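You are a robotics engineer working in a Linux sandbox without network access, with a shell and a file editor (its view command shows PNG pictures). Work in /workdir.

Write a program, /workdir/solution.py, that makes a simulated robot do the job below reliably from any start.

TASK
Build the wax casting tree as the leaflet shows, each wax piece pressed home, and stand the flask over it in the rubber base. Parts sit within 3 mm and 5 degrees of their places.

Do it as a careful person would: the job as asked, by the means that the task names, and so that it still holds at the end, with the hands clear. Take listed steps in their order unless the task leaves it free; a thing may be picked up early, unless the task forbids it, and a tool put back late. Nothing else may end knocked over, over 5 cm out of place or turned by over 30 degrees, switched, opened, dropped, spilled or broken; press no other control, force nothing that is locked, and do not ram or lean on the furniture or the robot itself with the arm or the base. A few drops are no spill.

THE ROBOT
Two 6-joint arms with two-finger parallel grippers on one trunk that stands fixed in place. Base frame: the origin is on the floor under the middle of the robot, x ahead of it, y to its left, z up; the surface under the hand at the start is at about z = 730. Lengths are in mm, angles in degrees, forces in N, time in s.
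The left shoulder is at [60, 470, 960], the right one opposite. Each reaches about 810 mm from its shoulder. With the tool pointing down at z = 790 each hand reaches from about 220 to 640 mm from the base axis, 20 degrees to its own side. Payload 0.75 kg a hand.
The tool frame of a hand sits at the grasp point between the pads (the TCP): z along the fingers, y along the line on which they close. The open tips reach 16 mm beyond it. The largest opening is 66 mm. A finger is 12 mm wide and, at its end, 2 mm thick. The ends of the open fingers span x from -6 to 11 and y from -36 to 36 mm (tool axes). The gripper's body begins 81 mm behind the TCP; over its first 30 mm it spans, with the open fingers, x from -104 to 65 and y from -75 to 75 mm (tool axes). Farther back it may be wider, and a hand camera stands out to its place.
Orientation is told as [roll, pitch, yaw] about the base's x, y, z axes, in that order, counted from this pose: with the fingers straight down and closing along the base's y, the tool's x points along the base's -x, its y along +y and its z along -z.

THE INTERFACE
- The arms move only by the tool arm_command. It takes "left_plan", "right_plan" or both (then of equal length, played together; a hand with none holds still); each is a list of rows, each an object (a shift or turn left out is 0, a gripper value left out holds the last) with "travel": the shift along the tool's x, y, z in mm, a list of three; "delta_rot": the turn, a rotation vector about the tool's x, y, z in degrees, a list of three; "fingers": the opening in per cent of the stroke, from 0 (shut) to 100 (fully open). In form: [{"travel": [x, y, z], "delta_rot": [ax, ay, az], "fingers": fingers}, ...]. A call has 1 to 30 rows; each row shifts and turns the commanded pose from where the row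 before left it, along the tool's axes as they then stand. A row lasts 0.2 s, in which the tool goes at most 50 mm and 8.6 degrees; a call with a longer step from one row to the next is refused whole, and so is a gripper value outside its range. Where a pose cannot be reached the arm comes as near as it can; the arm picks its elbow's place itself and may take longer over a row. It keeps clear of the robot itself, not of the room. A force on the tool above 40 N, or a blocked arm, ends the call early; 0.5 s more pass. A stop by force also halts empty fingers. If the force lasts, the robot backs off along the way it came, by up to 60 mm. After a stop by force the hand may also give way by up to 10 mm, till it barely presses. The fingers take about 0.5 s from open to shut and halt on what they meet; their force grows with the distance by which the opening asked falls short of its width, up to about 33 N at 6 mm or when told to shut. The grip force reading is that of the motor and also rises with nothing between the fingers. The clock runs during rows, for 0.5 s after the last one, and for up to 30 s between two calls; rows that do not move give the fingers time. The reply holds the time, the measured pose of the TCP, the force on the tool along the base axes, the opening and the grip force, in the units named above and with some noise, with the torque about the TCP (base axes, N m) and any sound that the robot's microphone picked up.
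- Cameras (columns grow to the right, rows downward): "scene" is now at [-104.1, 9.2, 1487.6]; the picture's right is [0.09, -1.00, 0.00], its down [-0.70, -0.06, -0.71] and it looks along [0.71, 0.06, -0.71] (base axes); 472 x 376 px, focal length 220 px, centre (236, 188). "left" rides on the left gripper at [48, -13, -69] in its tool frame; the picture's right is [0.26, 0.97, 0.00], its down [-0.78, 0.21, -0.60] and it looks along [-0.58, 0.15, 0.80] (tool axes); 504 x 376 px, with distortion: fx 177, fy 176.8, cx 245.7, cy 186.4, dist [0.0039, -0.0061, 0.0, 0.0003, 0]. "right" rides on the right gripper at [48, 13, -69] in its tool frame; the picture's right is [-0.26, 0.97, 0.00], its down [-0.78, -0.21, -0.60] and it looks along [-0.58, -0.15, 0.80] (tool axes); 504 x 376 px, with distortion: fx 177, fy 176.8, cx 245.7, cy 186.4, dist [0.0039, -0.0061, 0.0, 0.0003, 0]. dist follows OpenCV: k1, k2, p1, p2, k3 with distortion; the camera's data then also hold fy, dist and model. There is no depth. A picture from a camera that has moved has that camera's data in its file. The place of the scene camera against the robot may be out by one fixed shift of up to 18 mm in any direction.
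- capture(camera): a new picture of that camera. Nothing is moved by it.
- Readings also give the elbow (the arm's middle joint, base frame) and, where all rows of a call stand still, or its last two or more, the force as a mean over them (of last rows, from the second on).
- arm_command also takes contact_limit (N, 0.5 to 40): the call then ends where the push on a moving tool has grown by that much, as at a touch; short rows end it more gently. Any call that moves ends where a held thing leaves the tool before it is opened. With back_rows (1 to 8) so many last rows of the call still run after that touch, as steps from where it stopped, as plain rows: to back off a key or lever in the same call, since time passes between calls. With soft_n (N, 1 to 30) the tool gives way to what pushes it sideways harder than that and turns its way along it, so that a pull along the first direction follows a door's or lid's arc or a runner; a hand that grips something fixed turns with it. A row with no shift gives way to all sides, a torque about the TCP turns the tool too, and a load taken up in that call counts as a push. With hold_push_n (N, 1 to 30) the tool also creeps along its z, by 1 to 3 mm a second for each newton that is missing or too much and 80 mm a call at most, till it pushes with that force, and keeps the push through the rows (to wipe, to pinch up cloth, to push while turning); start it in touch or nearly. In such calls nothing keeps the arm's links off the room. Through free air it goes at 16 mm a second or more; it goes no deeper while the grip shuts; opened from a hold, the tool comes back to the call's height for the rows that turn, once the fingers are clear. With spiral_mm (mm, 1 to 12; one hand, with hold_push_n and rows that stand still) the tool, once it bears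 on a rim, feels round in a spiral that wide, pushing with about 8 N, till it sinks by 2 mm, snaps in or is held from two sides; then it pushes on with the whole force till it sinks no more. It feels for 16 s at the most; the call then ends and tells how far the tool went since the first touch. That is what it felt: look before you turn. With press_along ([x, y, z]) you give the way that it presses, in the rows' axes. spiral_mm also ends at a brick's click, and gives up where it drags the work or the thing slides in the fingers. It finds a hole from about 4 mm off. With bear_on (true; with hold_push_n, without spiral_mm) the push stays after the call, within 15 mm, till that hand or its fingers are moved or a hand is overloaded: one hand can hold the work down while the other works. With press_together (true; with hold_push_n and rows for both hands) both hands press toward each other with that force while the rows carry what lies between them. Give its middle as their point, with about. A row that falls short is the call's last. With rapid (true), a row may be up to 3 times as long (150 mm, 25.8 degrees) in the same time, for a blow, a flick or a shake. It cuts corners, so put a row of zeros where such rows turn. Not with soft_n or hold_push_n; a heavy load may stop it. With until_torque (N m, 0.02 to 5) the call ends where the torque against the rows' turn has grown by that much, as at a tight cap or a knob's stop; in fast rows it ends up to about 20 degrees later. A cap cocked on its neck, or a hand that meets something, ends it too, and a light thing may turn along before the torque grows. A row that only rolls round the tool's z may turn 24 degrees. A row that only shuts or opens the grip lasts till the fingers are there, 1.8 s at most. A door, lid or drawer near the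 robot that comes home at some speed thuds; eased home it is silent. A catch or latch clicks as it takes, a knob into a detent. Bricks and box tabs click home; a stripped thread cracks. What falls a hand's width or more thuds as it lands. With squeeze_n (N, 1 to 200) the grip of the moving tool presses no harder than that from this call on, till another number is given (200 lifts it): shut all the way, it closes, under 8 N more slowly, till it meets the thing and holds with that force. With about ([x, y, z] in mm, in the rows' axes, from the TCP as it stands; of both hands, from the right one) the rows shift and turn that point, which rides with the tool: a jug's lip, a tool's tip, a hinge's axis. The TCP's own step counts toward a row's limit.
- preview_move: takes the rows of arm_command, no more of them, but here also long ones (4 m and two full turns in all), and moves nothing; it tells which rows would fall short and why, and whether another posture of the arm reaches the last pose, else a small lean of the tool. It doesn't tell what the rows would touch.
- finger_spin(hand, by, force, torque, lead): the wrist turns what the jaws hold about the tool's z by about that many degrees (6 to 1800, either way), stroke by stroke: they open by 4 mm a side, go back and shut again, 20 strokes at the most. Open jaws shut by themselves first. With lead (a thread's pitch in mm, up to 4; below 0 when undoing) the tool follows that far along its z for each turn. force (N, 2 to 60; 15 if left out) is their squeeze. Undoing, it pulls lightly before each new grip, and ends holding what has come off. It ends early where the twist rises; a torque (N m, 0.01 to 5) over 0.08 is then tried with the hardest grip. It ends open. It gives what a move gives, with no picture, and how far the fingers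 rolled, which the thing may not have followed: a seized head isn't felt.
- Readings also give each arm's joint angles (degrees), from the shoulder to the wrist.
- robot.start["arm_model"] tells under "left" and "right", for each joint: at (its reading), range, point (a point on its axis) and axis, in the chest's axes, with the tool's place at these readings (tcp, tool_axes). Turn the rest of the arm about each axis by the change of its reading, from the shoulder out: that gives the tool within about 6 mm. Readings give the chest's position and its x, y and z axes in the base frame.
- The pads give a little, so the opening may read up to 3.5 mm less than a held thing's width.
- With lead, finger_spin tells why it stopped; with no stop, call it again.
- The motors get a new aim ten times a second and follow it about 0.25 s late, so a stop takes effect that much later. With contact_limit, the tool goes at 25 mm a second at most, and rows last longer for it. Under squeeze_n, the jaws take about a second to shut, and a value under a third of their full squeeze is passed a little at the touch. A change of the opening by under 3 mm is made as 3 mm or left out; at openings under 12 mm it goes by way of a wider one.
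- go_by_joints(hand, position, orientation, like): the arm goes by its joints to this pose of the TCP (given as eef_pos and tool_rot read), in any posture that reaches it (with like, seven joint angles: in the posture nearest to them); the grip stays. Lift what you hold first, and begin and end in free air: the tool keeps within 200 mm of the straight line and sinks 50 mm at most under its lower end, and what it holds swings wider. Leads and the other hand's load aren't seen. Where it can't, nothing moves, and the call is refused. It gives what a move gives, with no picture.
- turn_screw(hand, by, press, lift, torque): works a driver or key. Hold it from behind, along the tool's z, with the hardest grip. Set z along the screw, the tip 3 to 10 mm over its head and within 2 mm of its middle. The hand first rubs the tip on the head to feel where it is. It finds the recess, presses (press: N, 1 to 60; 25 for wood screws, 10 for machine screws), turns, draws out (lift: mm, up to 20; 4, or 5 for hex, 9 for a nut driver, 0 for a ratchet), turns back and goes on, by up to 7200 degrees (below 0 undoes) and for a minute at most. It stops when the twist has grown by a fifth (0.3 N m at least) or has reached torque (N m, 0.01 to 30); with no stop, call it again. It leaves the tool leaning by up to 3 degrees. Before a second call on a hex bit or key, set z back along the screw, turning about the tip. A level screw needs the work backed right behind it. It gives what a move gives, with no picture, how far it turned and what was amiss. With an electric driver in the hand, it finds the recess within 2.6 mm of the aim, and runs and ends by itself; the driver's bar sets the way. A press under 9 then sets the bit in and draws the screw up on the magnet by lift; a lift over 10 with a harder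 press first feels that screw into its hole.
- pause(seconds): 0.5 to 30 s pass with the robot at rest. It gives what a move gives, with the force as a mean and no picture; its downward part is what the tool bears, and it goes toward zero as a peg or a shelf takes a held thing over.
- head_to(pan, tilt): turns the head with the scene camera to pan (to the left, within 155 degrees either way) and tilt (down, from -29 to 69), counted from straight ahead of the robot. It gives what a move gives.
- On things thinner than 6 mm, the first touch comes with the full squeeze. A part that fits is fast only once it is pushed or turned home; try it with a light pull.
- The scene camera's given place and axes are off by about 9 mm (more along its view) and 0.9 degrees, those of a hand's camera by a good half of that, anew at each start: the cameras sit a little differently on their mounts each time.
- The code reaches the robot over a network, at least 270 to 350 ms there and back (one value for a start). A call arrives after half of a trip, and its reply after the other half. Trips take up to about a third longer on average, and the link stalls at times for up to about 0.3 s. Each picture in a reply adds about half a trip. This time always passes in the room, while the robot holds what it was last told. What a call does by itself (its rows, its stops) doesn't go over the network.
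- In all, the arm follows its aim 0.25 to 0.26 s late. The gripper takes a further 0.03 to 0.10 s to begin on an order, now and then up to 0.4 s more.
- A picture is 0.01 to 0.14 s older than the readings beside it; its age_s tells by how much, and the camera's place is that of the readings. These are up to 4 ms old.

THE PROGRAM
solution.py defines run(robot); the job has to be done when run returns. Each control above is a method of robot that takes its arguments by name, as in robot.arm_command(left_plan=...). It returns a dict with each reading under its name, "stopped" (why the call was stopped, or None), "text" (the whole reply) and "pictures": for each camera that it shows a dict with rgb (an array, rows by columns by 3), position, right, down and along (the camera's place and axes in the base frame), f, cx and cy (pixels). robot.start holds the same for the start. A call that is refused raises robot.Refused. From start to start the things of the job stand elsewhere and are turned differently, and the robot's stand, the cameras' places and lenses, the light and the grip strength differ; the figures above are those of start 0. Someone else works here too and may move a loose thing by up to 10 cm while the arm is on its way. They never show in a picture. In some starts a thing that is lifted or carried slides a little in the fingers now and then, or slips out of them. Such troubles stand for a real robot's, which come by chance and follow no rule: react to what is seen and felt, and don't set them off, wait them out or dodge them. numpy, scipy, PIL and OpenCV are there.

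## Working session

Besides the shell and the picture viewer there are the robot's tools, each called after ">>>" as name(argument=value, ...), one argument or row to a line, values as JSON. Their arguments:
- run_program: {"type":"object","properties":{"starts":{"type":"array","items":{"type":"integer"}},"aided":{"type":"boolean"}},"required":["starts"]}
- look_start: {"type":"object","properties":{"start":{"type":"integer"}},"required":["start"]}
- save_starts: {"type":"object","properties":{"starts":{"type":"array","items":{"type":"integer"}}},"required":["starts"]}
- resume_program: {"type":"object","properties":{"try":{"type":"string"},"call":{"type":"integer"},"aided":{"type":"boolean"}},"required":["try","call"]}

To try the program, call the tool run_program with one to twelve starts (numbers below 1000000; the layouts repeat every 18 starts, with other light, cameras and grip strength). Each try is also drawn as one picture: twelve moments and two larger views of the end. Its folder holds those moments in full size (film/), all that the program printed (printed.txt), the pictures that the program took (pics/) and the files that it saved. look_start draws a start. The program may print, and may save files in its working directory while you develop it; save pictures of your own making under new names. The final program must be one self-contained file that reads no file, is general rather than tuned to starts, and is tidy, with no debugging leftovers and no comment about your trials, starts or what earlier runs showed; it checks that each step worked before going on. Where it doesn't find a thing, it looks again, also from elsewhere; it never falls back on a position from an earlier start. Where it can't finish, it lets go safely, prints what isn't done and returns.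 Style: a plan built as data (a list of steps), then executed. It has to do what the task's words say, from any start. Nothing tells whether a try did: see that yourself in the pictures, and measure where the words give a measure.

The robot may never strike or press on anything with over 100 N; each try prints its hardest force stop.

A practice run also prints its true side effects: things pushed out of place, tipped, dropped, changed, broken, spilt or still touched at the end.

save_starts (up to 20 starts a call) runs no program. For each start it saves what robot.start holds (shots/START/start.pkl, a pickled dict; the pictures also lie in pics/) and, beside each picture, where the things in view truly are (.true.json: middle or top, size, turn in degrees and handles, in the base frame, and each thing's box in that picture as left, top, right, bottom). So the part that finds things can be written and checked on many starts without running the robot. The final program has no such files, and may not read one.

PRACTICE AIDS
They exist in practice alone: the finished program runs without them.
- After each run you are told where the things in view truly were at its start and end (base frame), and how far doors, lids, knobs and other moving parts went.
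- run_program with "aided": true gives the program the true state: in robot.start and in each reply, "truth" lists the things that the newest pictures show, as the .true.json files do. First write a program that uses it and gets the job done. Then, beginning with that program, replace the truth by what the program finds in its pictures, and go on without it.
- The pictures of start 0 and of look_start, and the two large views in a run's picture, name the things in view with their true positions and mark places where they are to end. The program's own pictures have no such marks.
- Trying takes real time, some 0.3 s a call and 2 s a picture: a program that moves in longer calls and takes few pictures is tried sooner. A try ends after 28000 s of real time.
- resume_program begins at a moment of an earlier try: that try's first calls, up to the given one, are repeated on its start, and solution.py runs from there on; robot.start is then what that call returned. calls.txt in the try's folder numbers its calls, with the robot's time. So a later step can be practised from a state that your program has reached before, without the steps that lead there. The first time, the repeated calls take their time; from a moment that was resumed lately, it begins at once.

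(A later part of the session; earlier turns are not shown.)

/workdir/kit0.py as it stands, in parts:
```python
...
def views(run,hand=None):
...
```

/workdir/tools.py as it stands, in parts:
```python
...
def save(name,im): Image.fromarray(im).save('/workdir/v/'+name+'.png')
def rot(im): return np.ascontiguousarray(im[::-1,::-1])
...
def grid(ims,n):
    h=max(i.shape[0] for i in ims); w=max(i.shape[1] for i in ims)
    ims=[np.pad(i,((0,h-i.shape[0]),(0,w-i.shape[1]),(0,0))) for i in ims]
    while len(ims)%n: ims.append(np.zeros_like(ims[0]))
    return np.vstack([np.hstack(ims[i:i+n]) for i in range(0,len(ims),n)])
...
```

View /workdir/v/a.png

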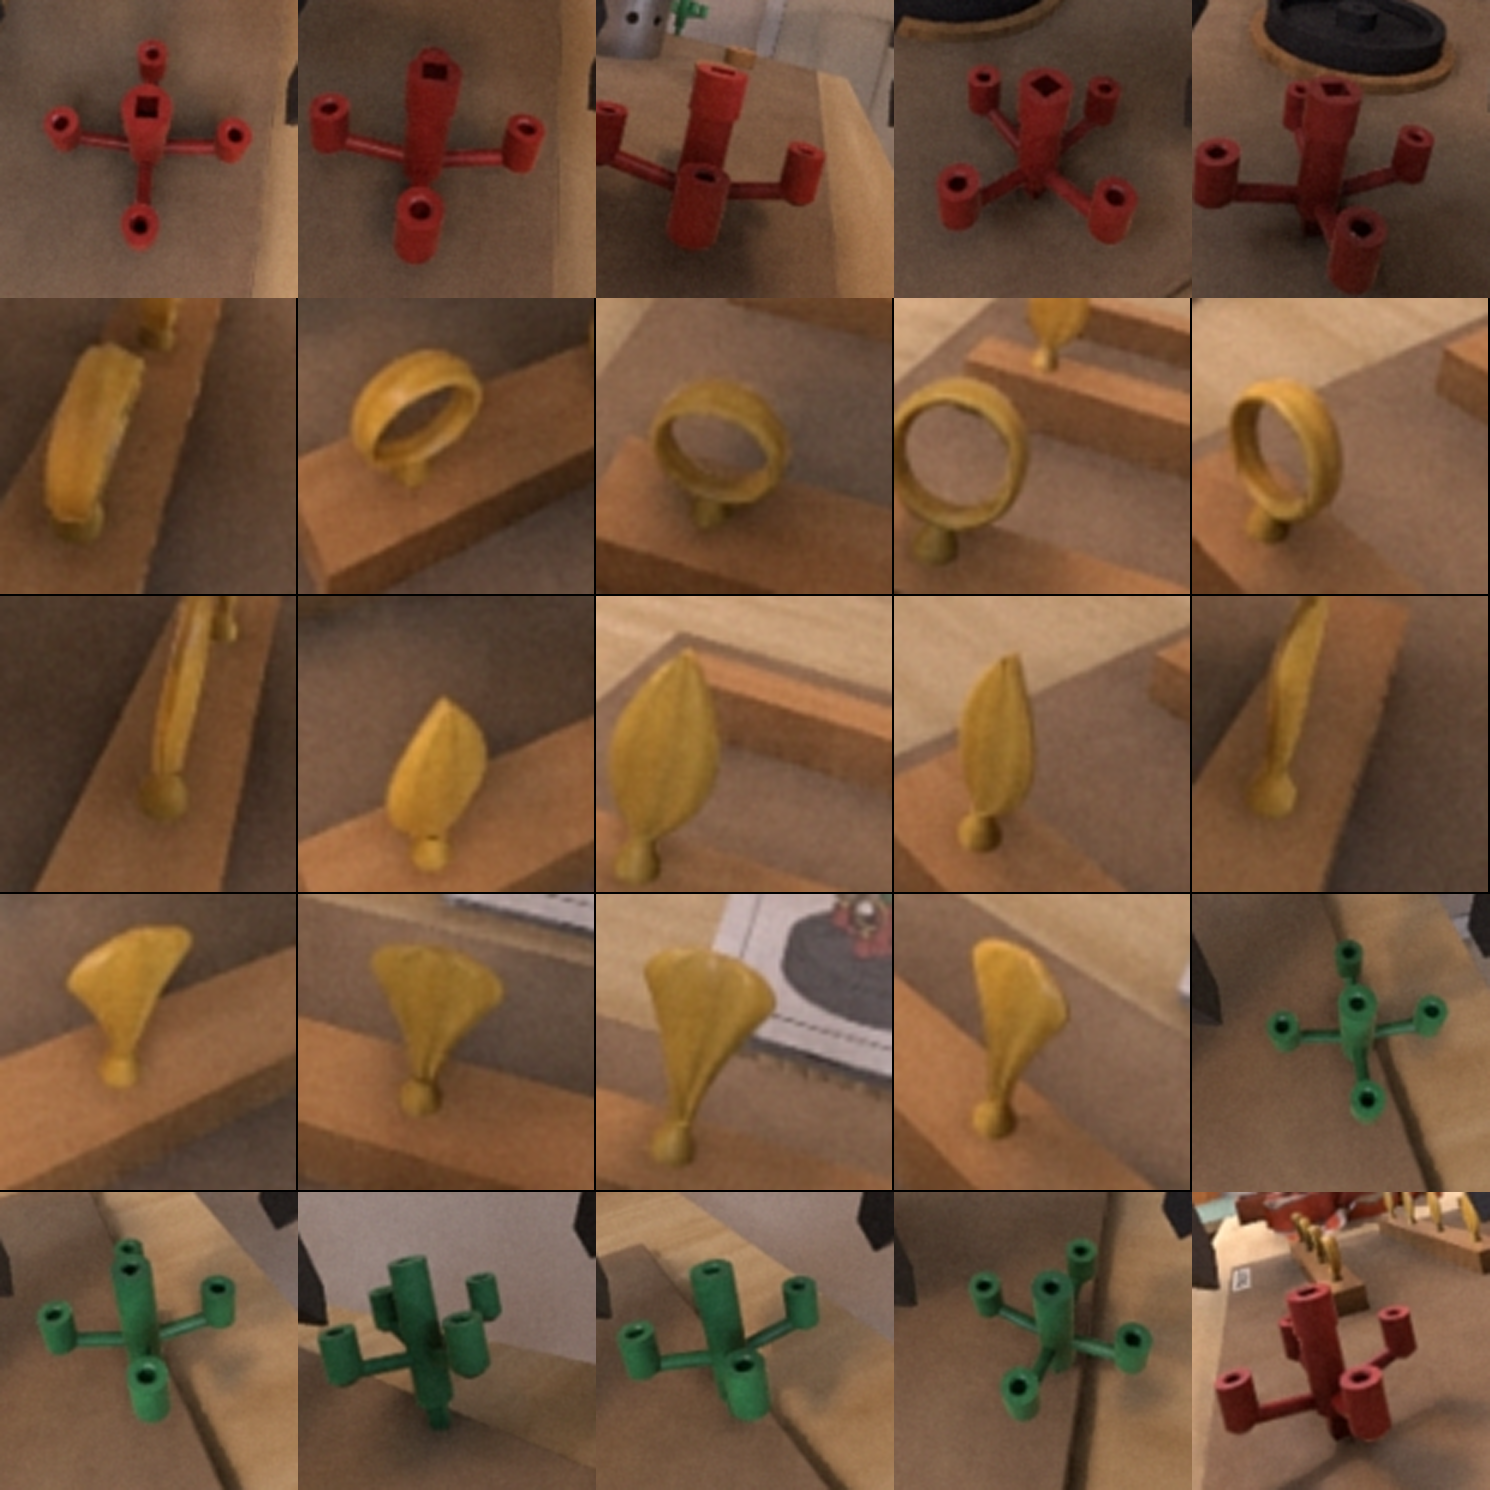

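View /workdir/v/b.png

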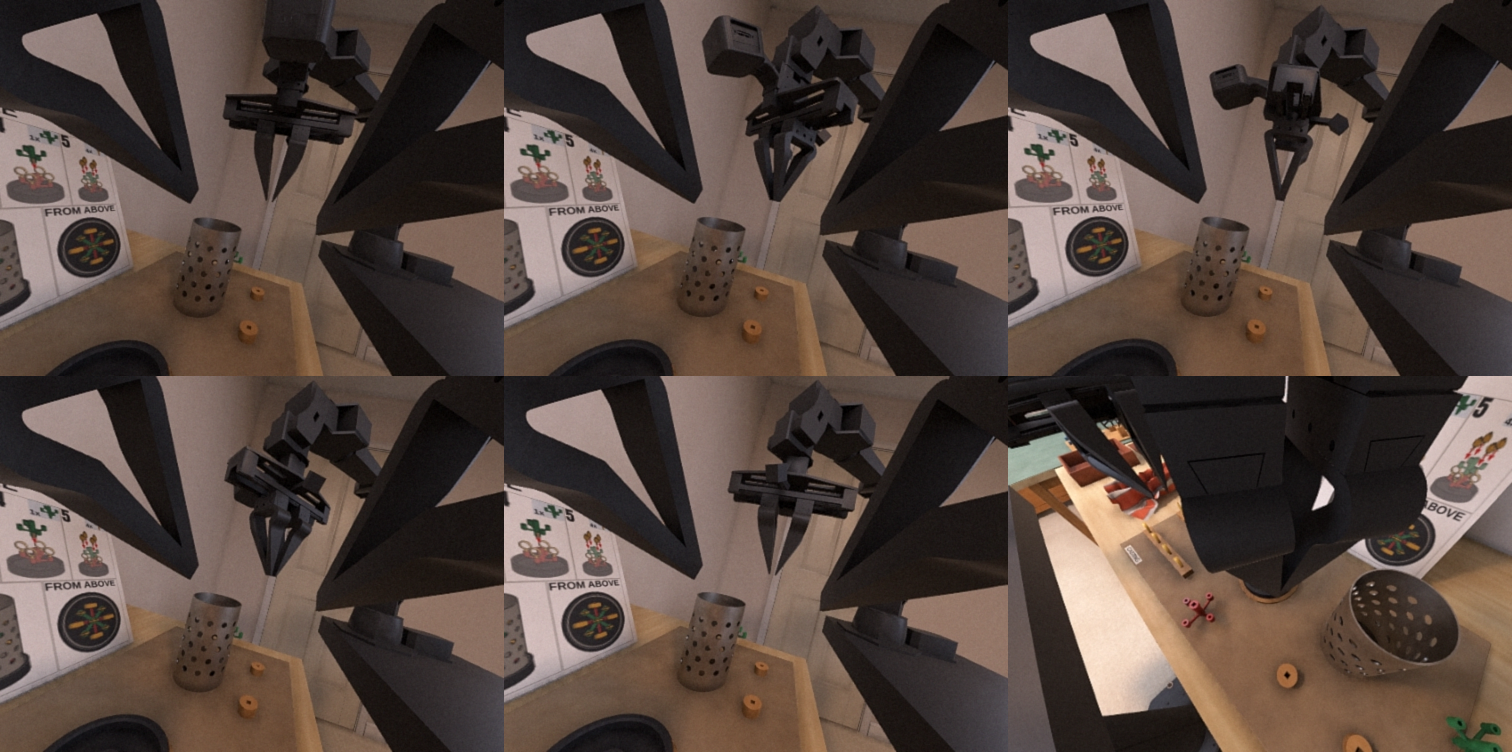

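```bash
cd /workdir && ls -la && cat tools.py kin.py lib1.py
```

```text
total 208
drwxr-xr-x  7 agent agent  4096 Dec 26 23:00 .
drwxr-xr-x 22 root  root   4096 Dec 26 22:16 ..
-rw-r--r--  1 agent agent  2133 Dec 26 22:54 ba.py
-rw-r--r--  1 agent agent  1268 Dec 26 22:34 e1.py
-rw-r--r--  1 agent agent  2010 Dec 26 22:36 e2.py
-rw-r--r--  1 agent agent   825 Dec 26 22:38 e3.py
-rw-r--r--  1 agent agent  1484 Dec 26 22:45 e4.py
-rw-r--r--  1 agent agent  1226 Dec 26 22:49 e5.py
-rw-r--r--  1 agent agent  2383 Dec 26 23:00 e6.py
-rw-r--r--  1 agent agent  1328 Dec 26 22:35 kin.py
-rw-r--r--  1 agent agent  1379 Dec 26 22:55 kit0.py
-rw-r--r--  1 agent agent  2010 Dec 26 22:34 lib0.py
-rw-r--r--  1 agent agent  2867 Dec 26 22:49 lib1.py
drwxr-xr-x  2 agent agent  4096 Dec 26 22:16 pics
drwxr-xr-x 13 agent agent  4096 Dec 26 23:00 runs
drwxr-xr-x 20 agent agent  4096 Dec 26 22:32 shots
-rw-r--r--  1 agent agent  6578 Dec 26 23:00 solution.py
drwxr-xr-x  3 agent agent  4096 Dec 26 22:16 start0
-rw-r--r--  1 agent agent 18890 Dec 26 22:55 t1.pkl
-rw-r--r--  1 agent agent   720 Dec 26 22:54 t1.py
-rw-r--r--  1 agent agent 85768 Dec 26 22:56 t2.pkl
-rw-r--r--  1 agent agent  2186 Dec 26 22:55 t2.py
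-rw-r--r--  1 agent agent  2018 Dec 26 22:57 t3.py
-rw-r--r--  1 agent agent  1710 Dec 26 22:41 tools.py
drwxr-xr-x  2 agent agent  4096 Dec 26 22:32 v
-rw-r--r--  1 agent agent  6207 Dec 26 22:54 vis.py
import pickle, json, numpy as np, cv2
from PIL import Image
def load(s): return pickle.load(open(f'/workdir/shots/{s}/start.pkl','rb'))
def truth(s):
    return json.load(open(f'/workdir/shots/{s}/pics/000_scene.true.json'))['things']
def up(im,k,box=None):
    if box: im=im[box[1]:box[3],box[0]:box[2]]
    return cv2.resize(im,None,fx=k,fy=k,interpolation=cv2.INTER_CUBIC)
def save(name,im): Image.fromarray(im).save('/workdir/v/'+name+'.png')
def rot(im): return np.ascontiguousarray(im[::-1,::-1])
def rd(p): return np.array(Image.open(p).convert('RGB'))
def grid(ims,n):
    h=max(i.shape[0] for i in ims); w=max(i.shape[1] for i in ims)
    ims=[np.pad(i,((0,h-i.shape[0]),(0,w-i.shape[1]),(0,0))) for i in ims]
    while len(ims)%n: ims.append(np.zeros_like(ims[0]))
    return np.vstack([np.hstack(ims[i:i+n]) for i in range(0,len(ims),n)])
def plot(series,w=500,h=260,title='',line=True):
    im=np.full((h,w,3),255,np.uint8)
    X=np.concatenate([s[0] for s in series]);Y=np.concatenate([s[1] for s in series])
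    x0,x1,y0,y1=X.min(),X.max()+1e-9,Y.min(),Y.max()+1e-9
    f=lambda x,y:(int(45+(x-x0)/(x1-x0)*(w-55)),int(h-20-(y-y0)/(y1-y0)*(h-40)))
    for y in np.linspace(y0,y1,5):
        cv2.line(im,f(x0,y),f(x1,y),(225,225,225));cv2.putText(im,'%.2f'%y,(0,f(x0,y)[1]),0,.38,(0,0,0))
    for x in np.linspace(x0,x1,5): cv2.putText(im,'%.1f'%x,(f(x,y0)[0]-15,h-5),0,.38,(0,0,0))
    for s,c in zip(series,[(220,0,0),(0,0,220),(0,150,0),(200,0,200),(0,160,160),(160,120,0)]*5):
        P=[f(x,y) for x,y in zip(*s)]
        for p in P: cv2.circle(im,p,2,c,-1)
        if line:
            for a,b in zip(P,P[1:]): cv2.line(im,a,b,c)
    cv2.putText(im,title,(50,12),0,.45,(0,0,0))
    return im
import numpy as np
from scipy.spatial.transform import Rotation as Rot
def rv2R(v): return Rot.from_rotvec(v).as_matrix()
class Arm:
    J=[0,1,3,4,5,6]
    def __init__(s,m,chest=(0,0,960)):
        s.at=np.array(m['at'])[s.J]; s.rng=np.array(m['range'])[s.J]
        s.pt=np.array(m['point'])[s.J]+chest; s.ax=np.array(m['axis'])[s.J]
        s.ax/=np.linalg.norm(s.ax,axis=1)[:,None]
        s.tcp=np.array(m['tcp'])+chest; s.R=Rot.from_matrix(np.array(m['tool_axes']).T).as_matrix()
    def fk(s,q,full=False):
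        R=np.eye(3);t=np.zeros(3);P=[];A=[]
        for p,a,d in zip(s.pt,s.ax,np.radians(np.asarray(q)-s.at)):
            P.append(R@p+t);A.append(R@a)
            Q=rv2R(a*d); t=t+R@(p-Q@p); R=R@Q
        if full: return R@s.tcp+t,R@s.R,np.array(P),np.array(A)
        return R@s.tcp+t,R@s.R
    def ik(s,p,R,q0=None,n=40):
        q=np.array(s.at if q0 is None else q0,float)
        for i in range(n):
            t,Q,P,A=s.fk(q,True)
            e=np.r_[p-t,200*Rot.from_matrix(R@Q.T).as_rotvec()]
            if np.linalg.norm(e)<.05: break
            J=np.vstack([np.cross(A,t-P).T,200*A.T])
            d=J.T@np.linalg.solve(J@J.T+25*np.eye(6),e)
            d*=min(1,.4/np.abs(d).max())
            q=np.clip(q+np.degrees(d),s.rng[:,0],s.rng[:,1]); q[2]=max(q[2],13)
        return q,np.linalg.norm(e)
import numpy as np, pickle, time
from scipy.spatial.transform import Rotation as Rot
R0=np.diag([-1.,1,-1])
def rpy2R(r): return Rot.from_euler('xyz',r,degrees=True).as_matrix()@R0
def R2rpy(R): return Rot.from_matrix(R@R0).as_euler('xyz',degrees=True)
def lean(az,th,yaw=None):
    a=np.radians(az)
    return rv2R(np.radians(th)*np.array([np.sin(a),-np.cos(a),0]))@rpy2R([0,0,az if yaw is None else yaw])
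LOG=[]
class Hand:
    def __init__(s,robot,h):
        s.r=robot;s.h=h;s.A=Arm(robot.start['arm_model'][h]);s.take(robot.start);s.cp,s.cR=s.p,s.R;s.c=s.q.copy()
        s.mid=np.array([0,.7,0,0,.2,0]); s.band=np.array([.15,1.3,.35,.25,.3,.25])
        if not LOG: LOG.append(('start',h,robot.start))
    def take(s,r):
        s.last=r;h=s.h
        s.p=np.array(r[h+'_eef_pos']);s.R=rpy2R(r[h+'_tool_rot']);s.qr=np.array(r[h+'_joint angles'])[Arm.J]
        s.q=s.A.ik(s.p,s.R,s.qr)[0];s.gap=r[h+'_finger_gap'];s.F=np.array(r[h+'_force'])
    def send(s,cs,fingers=None,tag='',**k):
        rows=[]
        for c in cs:
            p,R=s.A.fk(c); rv=Rot.from_matrix(s.cR.T@R).as_rotvec()
            n=int(max(1,np.ceil(np.linalg.norm(p-s.cp)/49),np.ceil(np.degrees(np.linalg.norm(rv))/8.4)));Q=s.cR
            for i in range(n):
                rows.append({'travel':(Q.T@(p-s.cp)/n).tolist(),'delta_rot':(np.degrees(rv)/n).tolist()});Q=Q@rv2R(rv/n)
                if fingers is not None: rows[-1]['fingers']=fingers
            s.cp,s.cR,s.c=p,R,np.array(c)
        for i in range(0,len(rows),30):
            r=s.r.arm_command(**{s.h+'_plan':rows[i:i+30]},**k);s.take(r);LOG.append(('move '+tag,s.h,r,s.c.copy()))
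            extra=[l for l in r['text'].split('\n') if not l.startswith(('left_','right_','time','chest','head','right joints allow','left joints allow','stops so'))]
            if extra: print('  !',extra)
            if r['stopped'] or 'out of reach' in r['text']:
                s.cp,s.cR,s.c=s.p,s.R,s.q.copy();break
        return r
    def go(s,p,R,fingers=None,line=True,step=25,**k):
        p=np.array(p,float)
        q1,e=s.A.ik(p,R,s.q)
        if e>1 or q1[2]<22 or abs(q1[4])<12: print('unreach',p,e,q1.round());return False
        rv=Rot.from_matrix(s.R.T@R).as_rotvec()
        n=int(max(3,np.linalg.norm(p-s.p)/step,np.abs(q1-s.q).max()/5))
        qs=[s.q]
        for f in np.linspace(0,1,n+1)[1:]:
            qs.append(s.A.ik(s.p+f*(p-s.p),s.R@rv2R(rv*f),qs[-1])[0] if line else s.q+f*(q1-s.q))
        qs=np.array(qs)
        cs=qs[1:]-s.mid+s.band*np.clip((qs[1:]-qs[:-1])/.1,-1,1)
        s.send(list(cs)+[cs[-1]],fingers,**k)
        return True
    def cap(s,tag='',cam=None):
        r=s.r.capture(camera=cam or s.h);LOG.append(('pic '+tag,s.h,r,s.last));return r['pictures'][cam or s.h]
def dump(): pickle.dump(LOG,open('log.pkl','wb'))
def thing(r,name): return [t for t in r['truth'] if name in t['name']]
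```

```bash
cd /workdir && cat vis.py ba.py kit0.py e6.py
```

```text
import numpy as np, cv2
from scipy.spatial import ConvexHull
from scipy.spatial.transform import Rotation as Rot
def rv2R(v): return Rot.from_rotvec(v).as_matrix()
def pose(R=np.eye(3),p=(0,0,0)):
    T=np.eye(4);T[:3,:3]=R;T[:3,3]=p;return T
def inv(T): return pose(T[:3,:3].T,-T[:3,:3].T@T[:3,3])
def app(T,X): return X@T[:3,:3].T+T[:3,3]
def tw(x): return pose(rv2R(x[3:]),x[:3])
def unit(v): return v/np.maximum(np.linalg.norm(v,axis=-1,keepdims=True),1e-12)
def box(c,s,yaw=0):
    return np.array([[i,j,k] for i in(-.5,.5) for j in(-.5,.5) for k in(-.5,.5)])*s@rv2R([0,0,np.radians(yaw)]).T+c
def rod(a,b,ra,rb=None,n=20):
    a,b=np.array(a,float),np.array(b,float);w=unit(b-a);u=unit(np.cross(w,[0,1,0] if abs(w[1])<.9 else [1,0,0]));v=np.cross(w,u)
    t=np.arange(n)*2*np.pi/n;c=np.outer(np.cos(t),u)+np.outer(np.sin(t),v)
    return np.vstack([a+ra*c,b+(ra if rb is None else rb)*c])
def post(x,y,z0,z1,r,r1=None,n=20): return rod([x,y,z0],[x,y,z1],r,r1,n)
def tube(ri,ro,z0,z1,n=32):
    return [np.array([[r*np.cos(t),r*np.sin(t),z] for r in(ri,ro) for z in(z0,z1) for t in(2*np.pi*i/n,2*np.pi*(i+1)/n)]) for i in range(n)]
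class Shape:
    def __init__(s,parts):
        E=[];s.planes=[];s.mat=[];s.ball=[];s.verts=[V for V,m in parts]
        for k,(V,m) in enumerate(parts):
            v0=sum(len(x) for x in s.verts[:k]);H=ConvexHull(V);N=H.equations[:,:3]
            s.planes.append(H.equations[np.unique(H.equations.round(4)+0.,axis=0,return_index=True)[1]]);s.mat.append(m)
            c=(V.min(0)+V.max(0))/2;s.ball.append(np.r_[c,np.linalg.norm(V-c,axis=1).max()])
            for f,(tri,nb) in enumerate(zip(H.simplices,H.neighbors)):
                for i in range(3):
                    if nb[i]>f and N[f]@N[nb[i]]<.99999: E.append(np.r_[V[tri[i-1]],V[tri[i-2]],N[f],N[nb[i]],k,v0+tri[i-1],v0+tri[i-2]])
        E=np.array(E);s.a,s.b,s.n1,s.n2,s.k=E[:,:3],E[:,3:6],E[:,6:9],E[:,9:12],E[:,12].astype(int)
        s.iv=E[:,13:].astype(int);s.ball=np.array(s.ball);s.mat=np.array(s.mat)
        w=max(len(p) for p in s.planes)
        s.P=np.array([np.vstack([p,np.tile(p[:1],(w-len(p),1))]) for p in s.planes])
    def cast(s,o,D):
        c=s.ball[:,:3]-o
        i,k=np.nonzero(((c*c).sum(1)-(D@c.T)**2<s.ball[:,3]**2)&(D@c.T>-s.ball[:,3]))
        den=np.einsum('nfj,nj->nf',s.P[k,:,:3],D[i]);num=-(s.P[:,:,:3]@o+s.P[:,:,3])[k]
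        t=num/np.where(np.abs(den)<1e-9,1e-9,den)
        tin=np.where(den<=-1e-9,t,-1e9);t0=tin.max(1);t1=np.where(den>-1e-9,t,1e9).min(1)
        ok=np.nonzero((t0<t1)&(t0>0))[0];ok=ok[np.argsort(-t0[ok])]
        dist=np.full(len(D),np.inf);part=np.full(len(D),-1);N=np.zeros((len(D),3))
        dist[i[ok]]=t0[ok];part[i[ok]]=k[ok];N[i[ok]]=s.P[k[ok],tin[ok].argmax(1),:3]
        return dist,part,N
    def outline(s,o,f,gap=2.5,crease=True):
        f1=((o-s.a)*s.n1).sum(1)>0;f2=((o-s.a)*s.n2).sum(1)>0
        e=np.nonzero((f1!=f2)|(crease&f1&f2&((s.n1*s.n2).sum(1)<.6)))[0]
        a,b=s.a[e],s.b[e]
        L=np.linalg.norm(unit(a-o)-unit(b-o),axis=1)*f/gap;cum=np.r_[0,np.cumsum(L)]
        u=np.arange(.5,cum[-1]);j=np.searchsorted(cum,u)-1
        X=a[j]+((u-cum[j])/L[j])[:,None]*(b-a)[j]
        n=unit(np.cross((b-a)[j],X-o));n*=np.sign((n*(s.n1+s.n2)[e][j]).sum(1)+1e-9)[:,None]
        return X,n,s.k[e][j],np.c_[s.iv[e][j],(u-cum[j])/L[j]]
class View:
    def __init__(s,pic):
        s.rgb=pic['rgb'];s.im=cv2.GaussianBlur(pic['rgb'].astype(np.float32),(0,0),.6)
        s.T=pose(Rot.from_matrix(np.c_[pic['right'],pic['down'],pic['along']]).as_matrix(),pic['position'])
        s.f=np.array([pic['f'],pic.get('fy',pic['f'])]);s.c=np.array([pic['cx'],pic['cy']]);s.dist=np.array(pic.get('dist',np.zeros(5)),float)
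        s.h,s.w=s.rgb.shape[:2];s.block=np.zeros((s.h,s.w),bool)
    def px(s,X):
        u=X[...,:2]/np.maximum(X[...,2:],1e-3);x,y=u[...,0],u[...,1];r=np.minimum(x*x+y*y,4);k1,k2,p1,p2,k3=s.dist
        g=1+r*(k1+r*(k2+r*k3))
        return np.stack([x*g+2*p1*x*y+p2*(r+2*x*x),y*g+p1*(r+2*y*y)+2*p2*x*y],-1)*s.f+s.c
    def rays(s,P):
        u=cv2.undistortPoints(((np.asarray(P,float).reshape(-1,2)-s.c)/s.f)[:,None],np.eye(3),s.dist)[:,0]
        return unit(np.c_[u,np.ones(len(u))])
    def free(s,P,m=3):
        i=np.round(P).astype(int);ok=(i[:,0]>=m)&(i[:,0]<s.w-m)&(i[:,1]>=m)&(i[:,1]<s.h-m)
        ok[ok]=~s.block[i[ok,1],i[ok,0]];return ok
    def at(s,P,im=None):
        P=P.astype(np.float32);return cv2.remap(s.im if im is None else im,P[...,0],P[...,1],cv2.INTER_LINEAR,borderMode=cv2.BORDER_REPLICATE)
def samples(v,sh,T,gap=2.5,crease=True,side=1.2):
    o=inv(T)[:3,3];X,n,k,I=sh.outline(o,v.f[0],gap,crease)
    Xc=app(T,X);ok=(Xc[:,2]>10)&v.free(v.px(Xc));X,n,k,I=X[ok],n[ok],k[ok],I[ok]
    d=np.linalg.norm(X-o,axis=1)
    t0,_,_=sh.cast(o,unit(X-o));ok=t0>d-.3;X,n,k,d,I=X[ok],n[ok],k[ok],d[ok],I[ok]
    off=n*(d/v.f[0]*side)[:,None]
    ti,pi,Ni=sh.cast(o,unit(X-off-o));to,po,No=sh.cast(o,unit(X+off-o))
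    mi=np.where(pi<0,'',sh.mat[pi]);mo=np.where(po<0,'',sh.mat[po])
    ok=(mi==sh.mat[k])&((mo!=mi)|(crease&((Ni*No).sum(1)<.6)))&(to>d-8)
    sh.I=I[ok]
    return X[ok],n[ok],mi[ok],mo[ok]
def normals(v,T,X,n):
    Xc=app(T,X);nc=n@T[:3,:3].T;t=np.cross(nc,unit(Xc));P=v.px(Xc)
    tt=unit(v.px(Xc+.1*t)-P);m=np.c_[tt[:,1],-tt[:,0]]
    return P,m*np.sign(((v.px(Xc+.1*nc)-P)*m).sum(1))[:,None]
def edges(v,P,m,L):
    u=np.arange(-L-1,L+1.01,.5)
    t=np.c_[m[:,1],-m[:,0]]
    pr=sum(v.at(P[:,None]+m[:,None]*u[None,:,None]+k*t[:,None]) for k in(-.8,0,.8))/3
    g=np.linalg.norm(pr[:,2:]-pr[:,:-2],axis=2);u=u[1:-1]
    peak=(g[:,1:-1]>=g[:,:-2])&(g[:,1:-1]>g[:,2:])
    j=(peak*g[:,1:-1]*np.exp(-.5*(u[1:-1]/L)**2)).argmax(1)+1;r=np.arange(len(P))
    a,b,c=g[r,j-1],g[r,j],g[r,j+1]
    d=u[j]+.25*(a-c)/np.minimum(a-2*b+c,-1e-6)
    return d,np.where(peak[r,j-1],b,0)
def draw(v,pts,k=3,box=None,flip=True):
    im=cv2.resize(v.rgb,None,fx=k,fy=k,interpolation=cv2.INTER_CUBIC)
    for P,c in pts:
        for p in P: cv2.circle(im,tuple(np.round(((p+.5)*k-.5)*8).astype(int).tolist()),6,c,-1,cv2.LINE_AA,3)
    if box is not None: im=im[max(0,int(box[1]*k)):int(box[3]*k),max(0,int(box[0]*k)):int(box[2]*k)]
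    return np.ascontiguousarray(im[::-1,::-1]) if flip else im
from vis import *
def jac(v,T,X,P,m):
    # derivative of the normal displacement for a twist in the object's frame
    Xc=app(T,X);g=np.stack([((v.px(Xc+.01*e)-P)*m).sum(1)/.01 for e in np.eye(3)],1)@T[:3,:3]
    return np.c_[g,np.cross(X,g)],g
def lin(v,sh,T,L,sig,skip=None,**k):
    X,n,mi,mo=samples(v,sh,T,**k);I=sh.I
    if skip: ok=~skip(X,mi,mo);X,n,I=X[ok],n[ok],I[ok]
    if len(X)<10: return None
    P,m=normals(v,T,X,n);d,g=edges(v,P,m,L)
    w=np.clip(g/14,0,1)**2/(1+(d/sig)**2)**2
    J,G=jac(v,T,X,P,m)
    return J,d,w,G,I,P,m
def refine(v,sh,T,Ls=(10,10,7,7,5,3,3,2,2),prior=(5,.03),**k):
    for L in Ls:
        o=lin(v,sh,T,L,L*.5,**k)
        if o is None: break
        J,d,w=o[:3];c=inv(T)[:3,3]
        T=T@tw(np.linalg.solve(J.T@(J*w[:,None])+np.diag([prior[0]**-2]*3+[prior[1]**-2]*3)*L*L,J.T@(w*d)))
    return T
def bundle(V,make,D,free,its=6,L=2,skip=None,damp=1,**k):
    for it in range(its):
        parts=make(D);sh=Shape(parts);V0=np.vstack([p[0] for p in parts])
        dV=np.array([(np.vstack([p[0] for p in make({**D,f:D[f]+.01})])-V0)/.01 for f in free])
        H=np.eye(len(free))*damp;b=np.zeros(len(free));st=[];res=[]
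        for v in V:
            o=lin(v,sh,v.M,L,L*.35,skip,**k)
            if o is None: continue
            J,d,w,G,I,_,_=o;a,c,u=I[:,0].astype(int),I[:,1].astype(int),I[:,2:]
            K=np.einsum('fnj,nj->nf',dV[:,a]*(1-u)+dV[:,c]*u,G)
            A=np.linalg.inv(J.T@(J*w[:,None])+np.diag([.3]*3+[3e3]*3));B=J.T@(K*w[:,None]);g=J.T@(w*d)
            H+=K.T@(K*w[:,None])-B.T@A@B;b+=K.T@(w*d)-B.T@A@g;st.append((v,A,B,g));v.rms=np.sqrt((w*d*d).sum()/w.sum());v.sup=w.sum();v.frac=w.mean();v.H=J.T@(J*w[:,None]);res.append(v.rms)
        x=np.linalg.solve(H,b)
        for v,A,B,g in st: v.M=v.M@tw(A@(g-B@x))
        for f,dx in zip(free,x): D[f]+=dx
    print('rms %.3f'%np.mean(res),{f:round(float(D[f]),2) for f in free})
    return sh
def fingermask(V,thr=75):
    mx=np.percentile([v.im.max(2) for v in V],75,axis=0);m=(mx<thr).astype(np.uint8)
    m=cv2.morphologyEx(m,cv2.MORPH_CLOSE,np.ones((25,25),np.uint8))
    return cv2.dilate(m,np.ones((7,7)))>0
from vis import *
D0=dict(rw=20,ry0=125,ry1=305,rz=14,dri=52.5,dro=59,dz=5,bri=45.5,bro=52,bz=22,bossr=10,bossz=22,floor=8,px=-115,py1=-130,py2=-230,pr=13,pz=14,lx=-160,ly=260,lw=20,ll=70)
def kit(d):
    P=[(box([-20,0,-4.5],[320,660,9]),'board')]
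    for x in(-110,-20,70): P.append((box([x,(d['ry0']+d['ry1'])/2,d['rz']/2],[d['rw'],d['ry1']-d['ry0'],d['rz']]),'wood'))
    P+=[(V,'wood') for V in tube(d['dri'],d['dro'],0,d['dz'])]
    P+=[(V,'rubber') for V in tube(d['bri'],d['bro'],0,d['bz'])]
    P+=[(post(0,0,0,d['floor'],d['bri']+1),'rubber'),(post(0,0,0,d['bossz'],d['bossr']),'rubber')]
    for y in(d['py1'],d['py2']): P.append((post(d['px'],y,0,d['pz'],d['pr']),'wood'))
    P.append((box([d['lx'],d['ly'],.1],[d['lw'],d['ll'],.2]),'label'))
    return P
def views(run,hand=None):
    import pickle
    L=pickle.load(open(f'/workdir/runs/{run}/log.pkl','rb'));out=[]
    for e in L:
        if e[0].startswith('pic'):
            cam,pic=list(e[2]['pictures'].items())[0]
            v=View(pic);v.cam=cam;v.read=e[3];v.truth=e[2].get('truth',[]);v.tag=e[0];v.start=L[0][2]
            if hand in(None,cam): out.append(v)
    return out
D1=dict(D0);D1.update(rw=22,ry0=120,ry1=310,dri=53,dro=59,dz=5.5,bri=45,bz=20,bossr=12,px=-105,py1=-135,py2=-225,pr=14,pz=14,bt=9)
def kit1(d):
    P=kit(d)[:-1];P[0]=(box([-20,0,-d['bt']/2],[320,660,d['bt']]),'board');return P
def run(robot):
    L=Hand(robot,'left');R=Hand(robot,'right')
    bx,by,_=thing(robot.start,'sprue')[0]['centre']
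    red=np.array([333.,-1,0]);gr=np.array([451.,-351,0])
    def see(H,p,az,th,yaw=None,up=0,tag='',**k):
        p=np.array(p,float);Q=lean(az,th,yaw)
        q1,e=H.A.ik(p,Q,H.q)
        if e>1: q1,e=H.A.ik(p,Q)
        if e>1 or q1[2]<22 or abs(q1[4])<12: print('unreach',p,az,th,q1.round());return
        if up:
            H.go(H.p+[0,0,up],H.R); H.go(p+[0,0,up],Q,line=False)
        if H.go(p,Q,line=bool(up),**k): H.cap(tag)
    def near(H,c,back,z,az,th,tag):
        a=np.radians(az);see(H,[c[0]-back*np.cos(a),c[1]-back*np.sin(a),z],az,th,up=45,tag=tag)
    see(R,[380,-420,980],0,0)
    for p,az,th in [([-60,250,900],-45,15),([-20,200,880],-90,35),([-20,100,860],-90,20),([-80,150,860],0,20),([-40,60,860],-40,30)]: see(L,np.array(p)+[bx,by,0],az,th,tag='kit')
    for az,th,back,z in [(-90,0,0,830),(-90,25,15,815),(-90,50,35,800),(-45,20,15,815),(-20,35,20,810),(-60,5,0,825)]: near(L,red,back,z,az,th,'red')
    for x,y,tag in [(-110,290,'ring'),(-20,290,'leaf'),(70,190,'fan')]:
        for az,th,back,z in [(-90,40,10,815),(-45,20,10,818),(0,25,15,815),(0,50,30,815),(30,35,20,815)]: near(L,[bx+x,by+y],back,z,az,th,tag)
    for az,th,z in [(-90,45,815),(-50,30,815)]: near(L,[bx,by],10,z,az,th,'base')
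    see(L,[380,200,960],-60,20,up=30)
    see(L,[380,300,960],-90,50)
    for p,az,th in [([-100,-300,950],30,10),([-100,-130,950],70,30),([-110,-80,930],90,20),([-60,-30,950],50,35)]: see(R,np.array(p)+[bx,by,0],az,th,tag='kit')
    see(R,[340,-150,930],60,10)
    for az,th,back,z in [(90,30,20,820),(90,50,35,805),(45,25,15,815)]: near(R,red,back,z,az,th,'red')
    see(R,[340,-150,930],60,10);see(R,[340,-340,930],0,10)
    for az,th,back,z in [(0,0,0,835),(0,25,15,825),(-30,50,40,805),(-10,35,25,815),(30,10,5,830)]: near(R,gr,back,z,az,th,'green')
    see(R,[400,-340,950],30,10)
    for az,th,z in [(90,0,920),(60,30,915),(20,25,915),(100,40,925)]: near(R,[464,-207],40,z,az,th,'flask')
    see(R,[380,-130,960],60,0,up=20)
    see(L,[380,30,960],-90,55)
    for f in (100,50,20,0):
        R.send([R.c]*4,f);R.cap('fing');L.send([L.c]*4,f);L.cap('fing')
    L.send([L.c]*4,100)
    for yaw in (90,45,0,-45,-90):
        for f in (10,):
            see(R,[380,-110,960],yaw,0,fingers=f,tag='fing');L.send([L.c]);L.cap('other')
    dump()
```

View /workdir/start0/pics/000_scene.png

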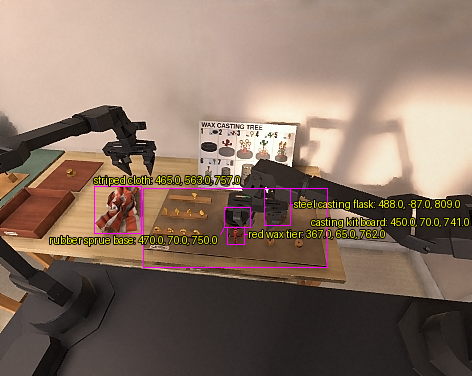

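```bash
cd /workdir && cat > t4.py <<'E'
from tools import *; from kit0 import *
V=views('008_start30')
print(len(V))
ims=[rot(V[i].rgb) for i in (6,7,8,9,10,11,35,36,37)]
save('a',grid(ims,3))
print(V[0].start['text'])
for t in V[0].start['truth']: print(t)
E
python3 t4.py; ls v; cat runs/008_start30/calls.txt | head -5
```

```text
70
time_s: 0.0
left_eef_pos: [314.9, 163.2, 1075.5]
left_tool_rot: [0.6, 0.4, -0.1]
left_force: [1.2, -1.2, -0.1]
left_torque: [-0.05, 0.03, -0.01]
left_finger_gap: 65.9
left_grasp_force: 0.0
left_joint angles: [50.3, 8.4, 0.0, 76.4, -0.1, 95.9, 50.2]
left_elbow: [125.8, 391.0, 1247.8]
right_eef_pos: [285.8, -51.1, 1073.2]
right_tool_rot: [-0.7, 0.4, 0.1]
right_force: [0.8, 0.0, 0.0]
right_torque: [0.02, -0.07, 0.02]
right_finger_gap: 65.9
right_grasp_force: 0.0
right_joint angles: [61.7, 26.5, 0.0, 49.8, 0.0, 104.5, 61.5]
right_elbow: [149.0, -304.9, 1201.9]
chest position: [0.0, 0.1, 960.1]
chest axes: [[1.0, 0.0, 0.0], [0.0, 1.0, 0.0], [0.0, 0.0, 1.0]]
head pan, tilt: [-4.9, 47.3]
{'name': 'steel casting flask', 'centre': [464.0, -207.0, 809.0], 'size': [89.0, 89.0, 140.0], 'yaw': 14.0, 'tilt': 0, 'foot_top_z': [739.0, 879.0]}
{'name': 'red wax tier', 'centre': [333.0, -1.0, 762.0], 'size': [64.0, 64.0, 46.0], 'yaw': -168.0, 'tilt': 0, 'foot_top_z': [739.0, 784.0]}
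{'name': 'green wax tier', 'centre': [451.0, -351.0, 766.0], 'size': [46.0, 46.0, 54.0], 'yaw': -56.0, 'tilt': 0, 'foot_top_z': [739.0, 792.0]}
{'name': 'beeswax ring', 'centre': [360.0, 260.0, 762.0], 'size': [22.0, 7.0, 36.0], 'yaw': -90.0, 'tilt': 0, 'foot_top_z': [744.0, 780.0]}
{'name': 'beeswax ring', 'centre': [360.0, 210.0, 762.0], 'size': [22.0, 7.0, 36.0], 'yaw': -90.0, 'tilt': 0, 'foot_top_z': [744.0, 780.0]}
{'name': 'beeswax ring', 'centre': [360.0, 160.0, 762.0], 'size': [22.0, 7.0, 36.0], 'yaw': -90.0, 'tilt': 0, 'foot_top_z': [744.0, 780.0]}
{'name': 'beeswax ring', 'centre': [360.0, 110.0, 762.0], 'size': [22.0, 7.0, 36.0], 'yaw': -90.0, 'tilt': 0, 'foot_top_z': [744.0, 780.0]}
{'name': 'beeswax leaf', 'centre': [450.0, 260.0, 765.0], 'size': [17.0, 7.0, 42.0], 'yaw': -90.0, 'tilt': 0, 'foot_top_z': [744.0, 786.0]}
{'name': 'beeswax leaf', 'centre': [450.0, 210.0, 765.0], 'size': [17.0, 7.0, 42.0], 'yaw': -90.0, 'tilt': 0, 'foot_top_z': [744.0, 786.0]}
{'name': 'beeswax leaf', 'centre': [450.0, 160.0, 765.0], 'size': [17.0, 7.0, 42.0], 'yaw': -90.0, 'tilt': 0, 'foot_top_z': [744.0, 786.0]}
{'name': 'beeswax leaf', 'centre': [450.0, 110.0, 765.0], 'size': [17.0, 7.0, 42.0], 'yaw': -90.0, 'tilt': 0, 'foot_top_z': [744.0, 786.0]}
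{'name': 'beeswax fan', 'centre': [540.0, 160.0, 764.0], 'size': [22.0, 7.0, 40.0], 'yaw': -90.0, 'tilt': 0, 'foot_top_z': [744.0, 784.0]}
{'name': 'rubber sprue base', 'centre': [470.0, -30.0, 750.0], 'size': [104.0, 104.0, 22.0], 'yaw': -90.0, 'tilt': 0, 'foot_top_z': [739.0, 761.0]}
{'name': 'casting kit board', 'centre': [450.0, -30.0, 741.0], 'size': [660.0, 320.0, 23.0], 'yaw': -90.0, 'tilt': 0, 'foot_top_z': [730.0, 753.0]}
a.png
b.png
m1.png
m2.png
1 3.9 s arm_command
2 4.3 s capture
3 7.8 s arm_command
4 8.2 s capture
5 12.3 s arm_command
```

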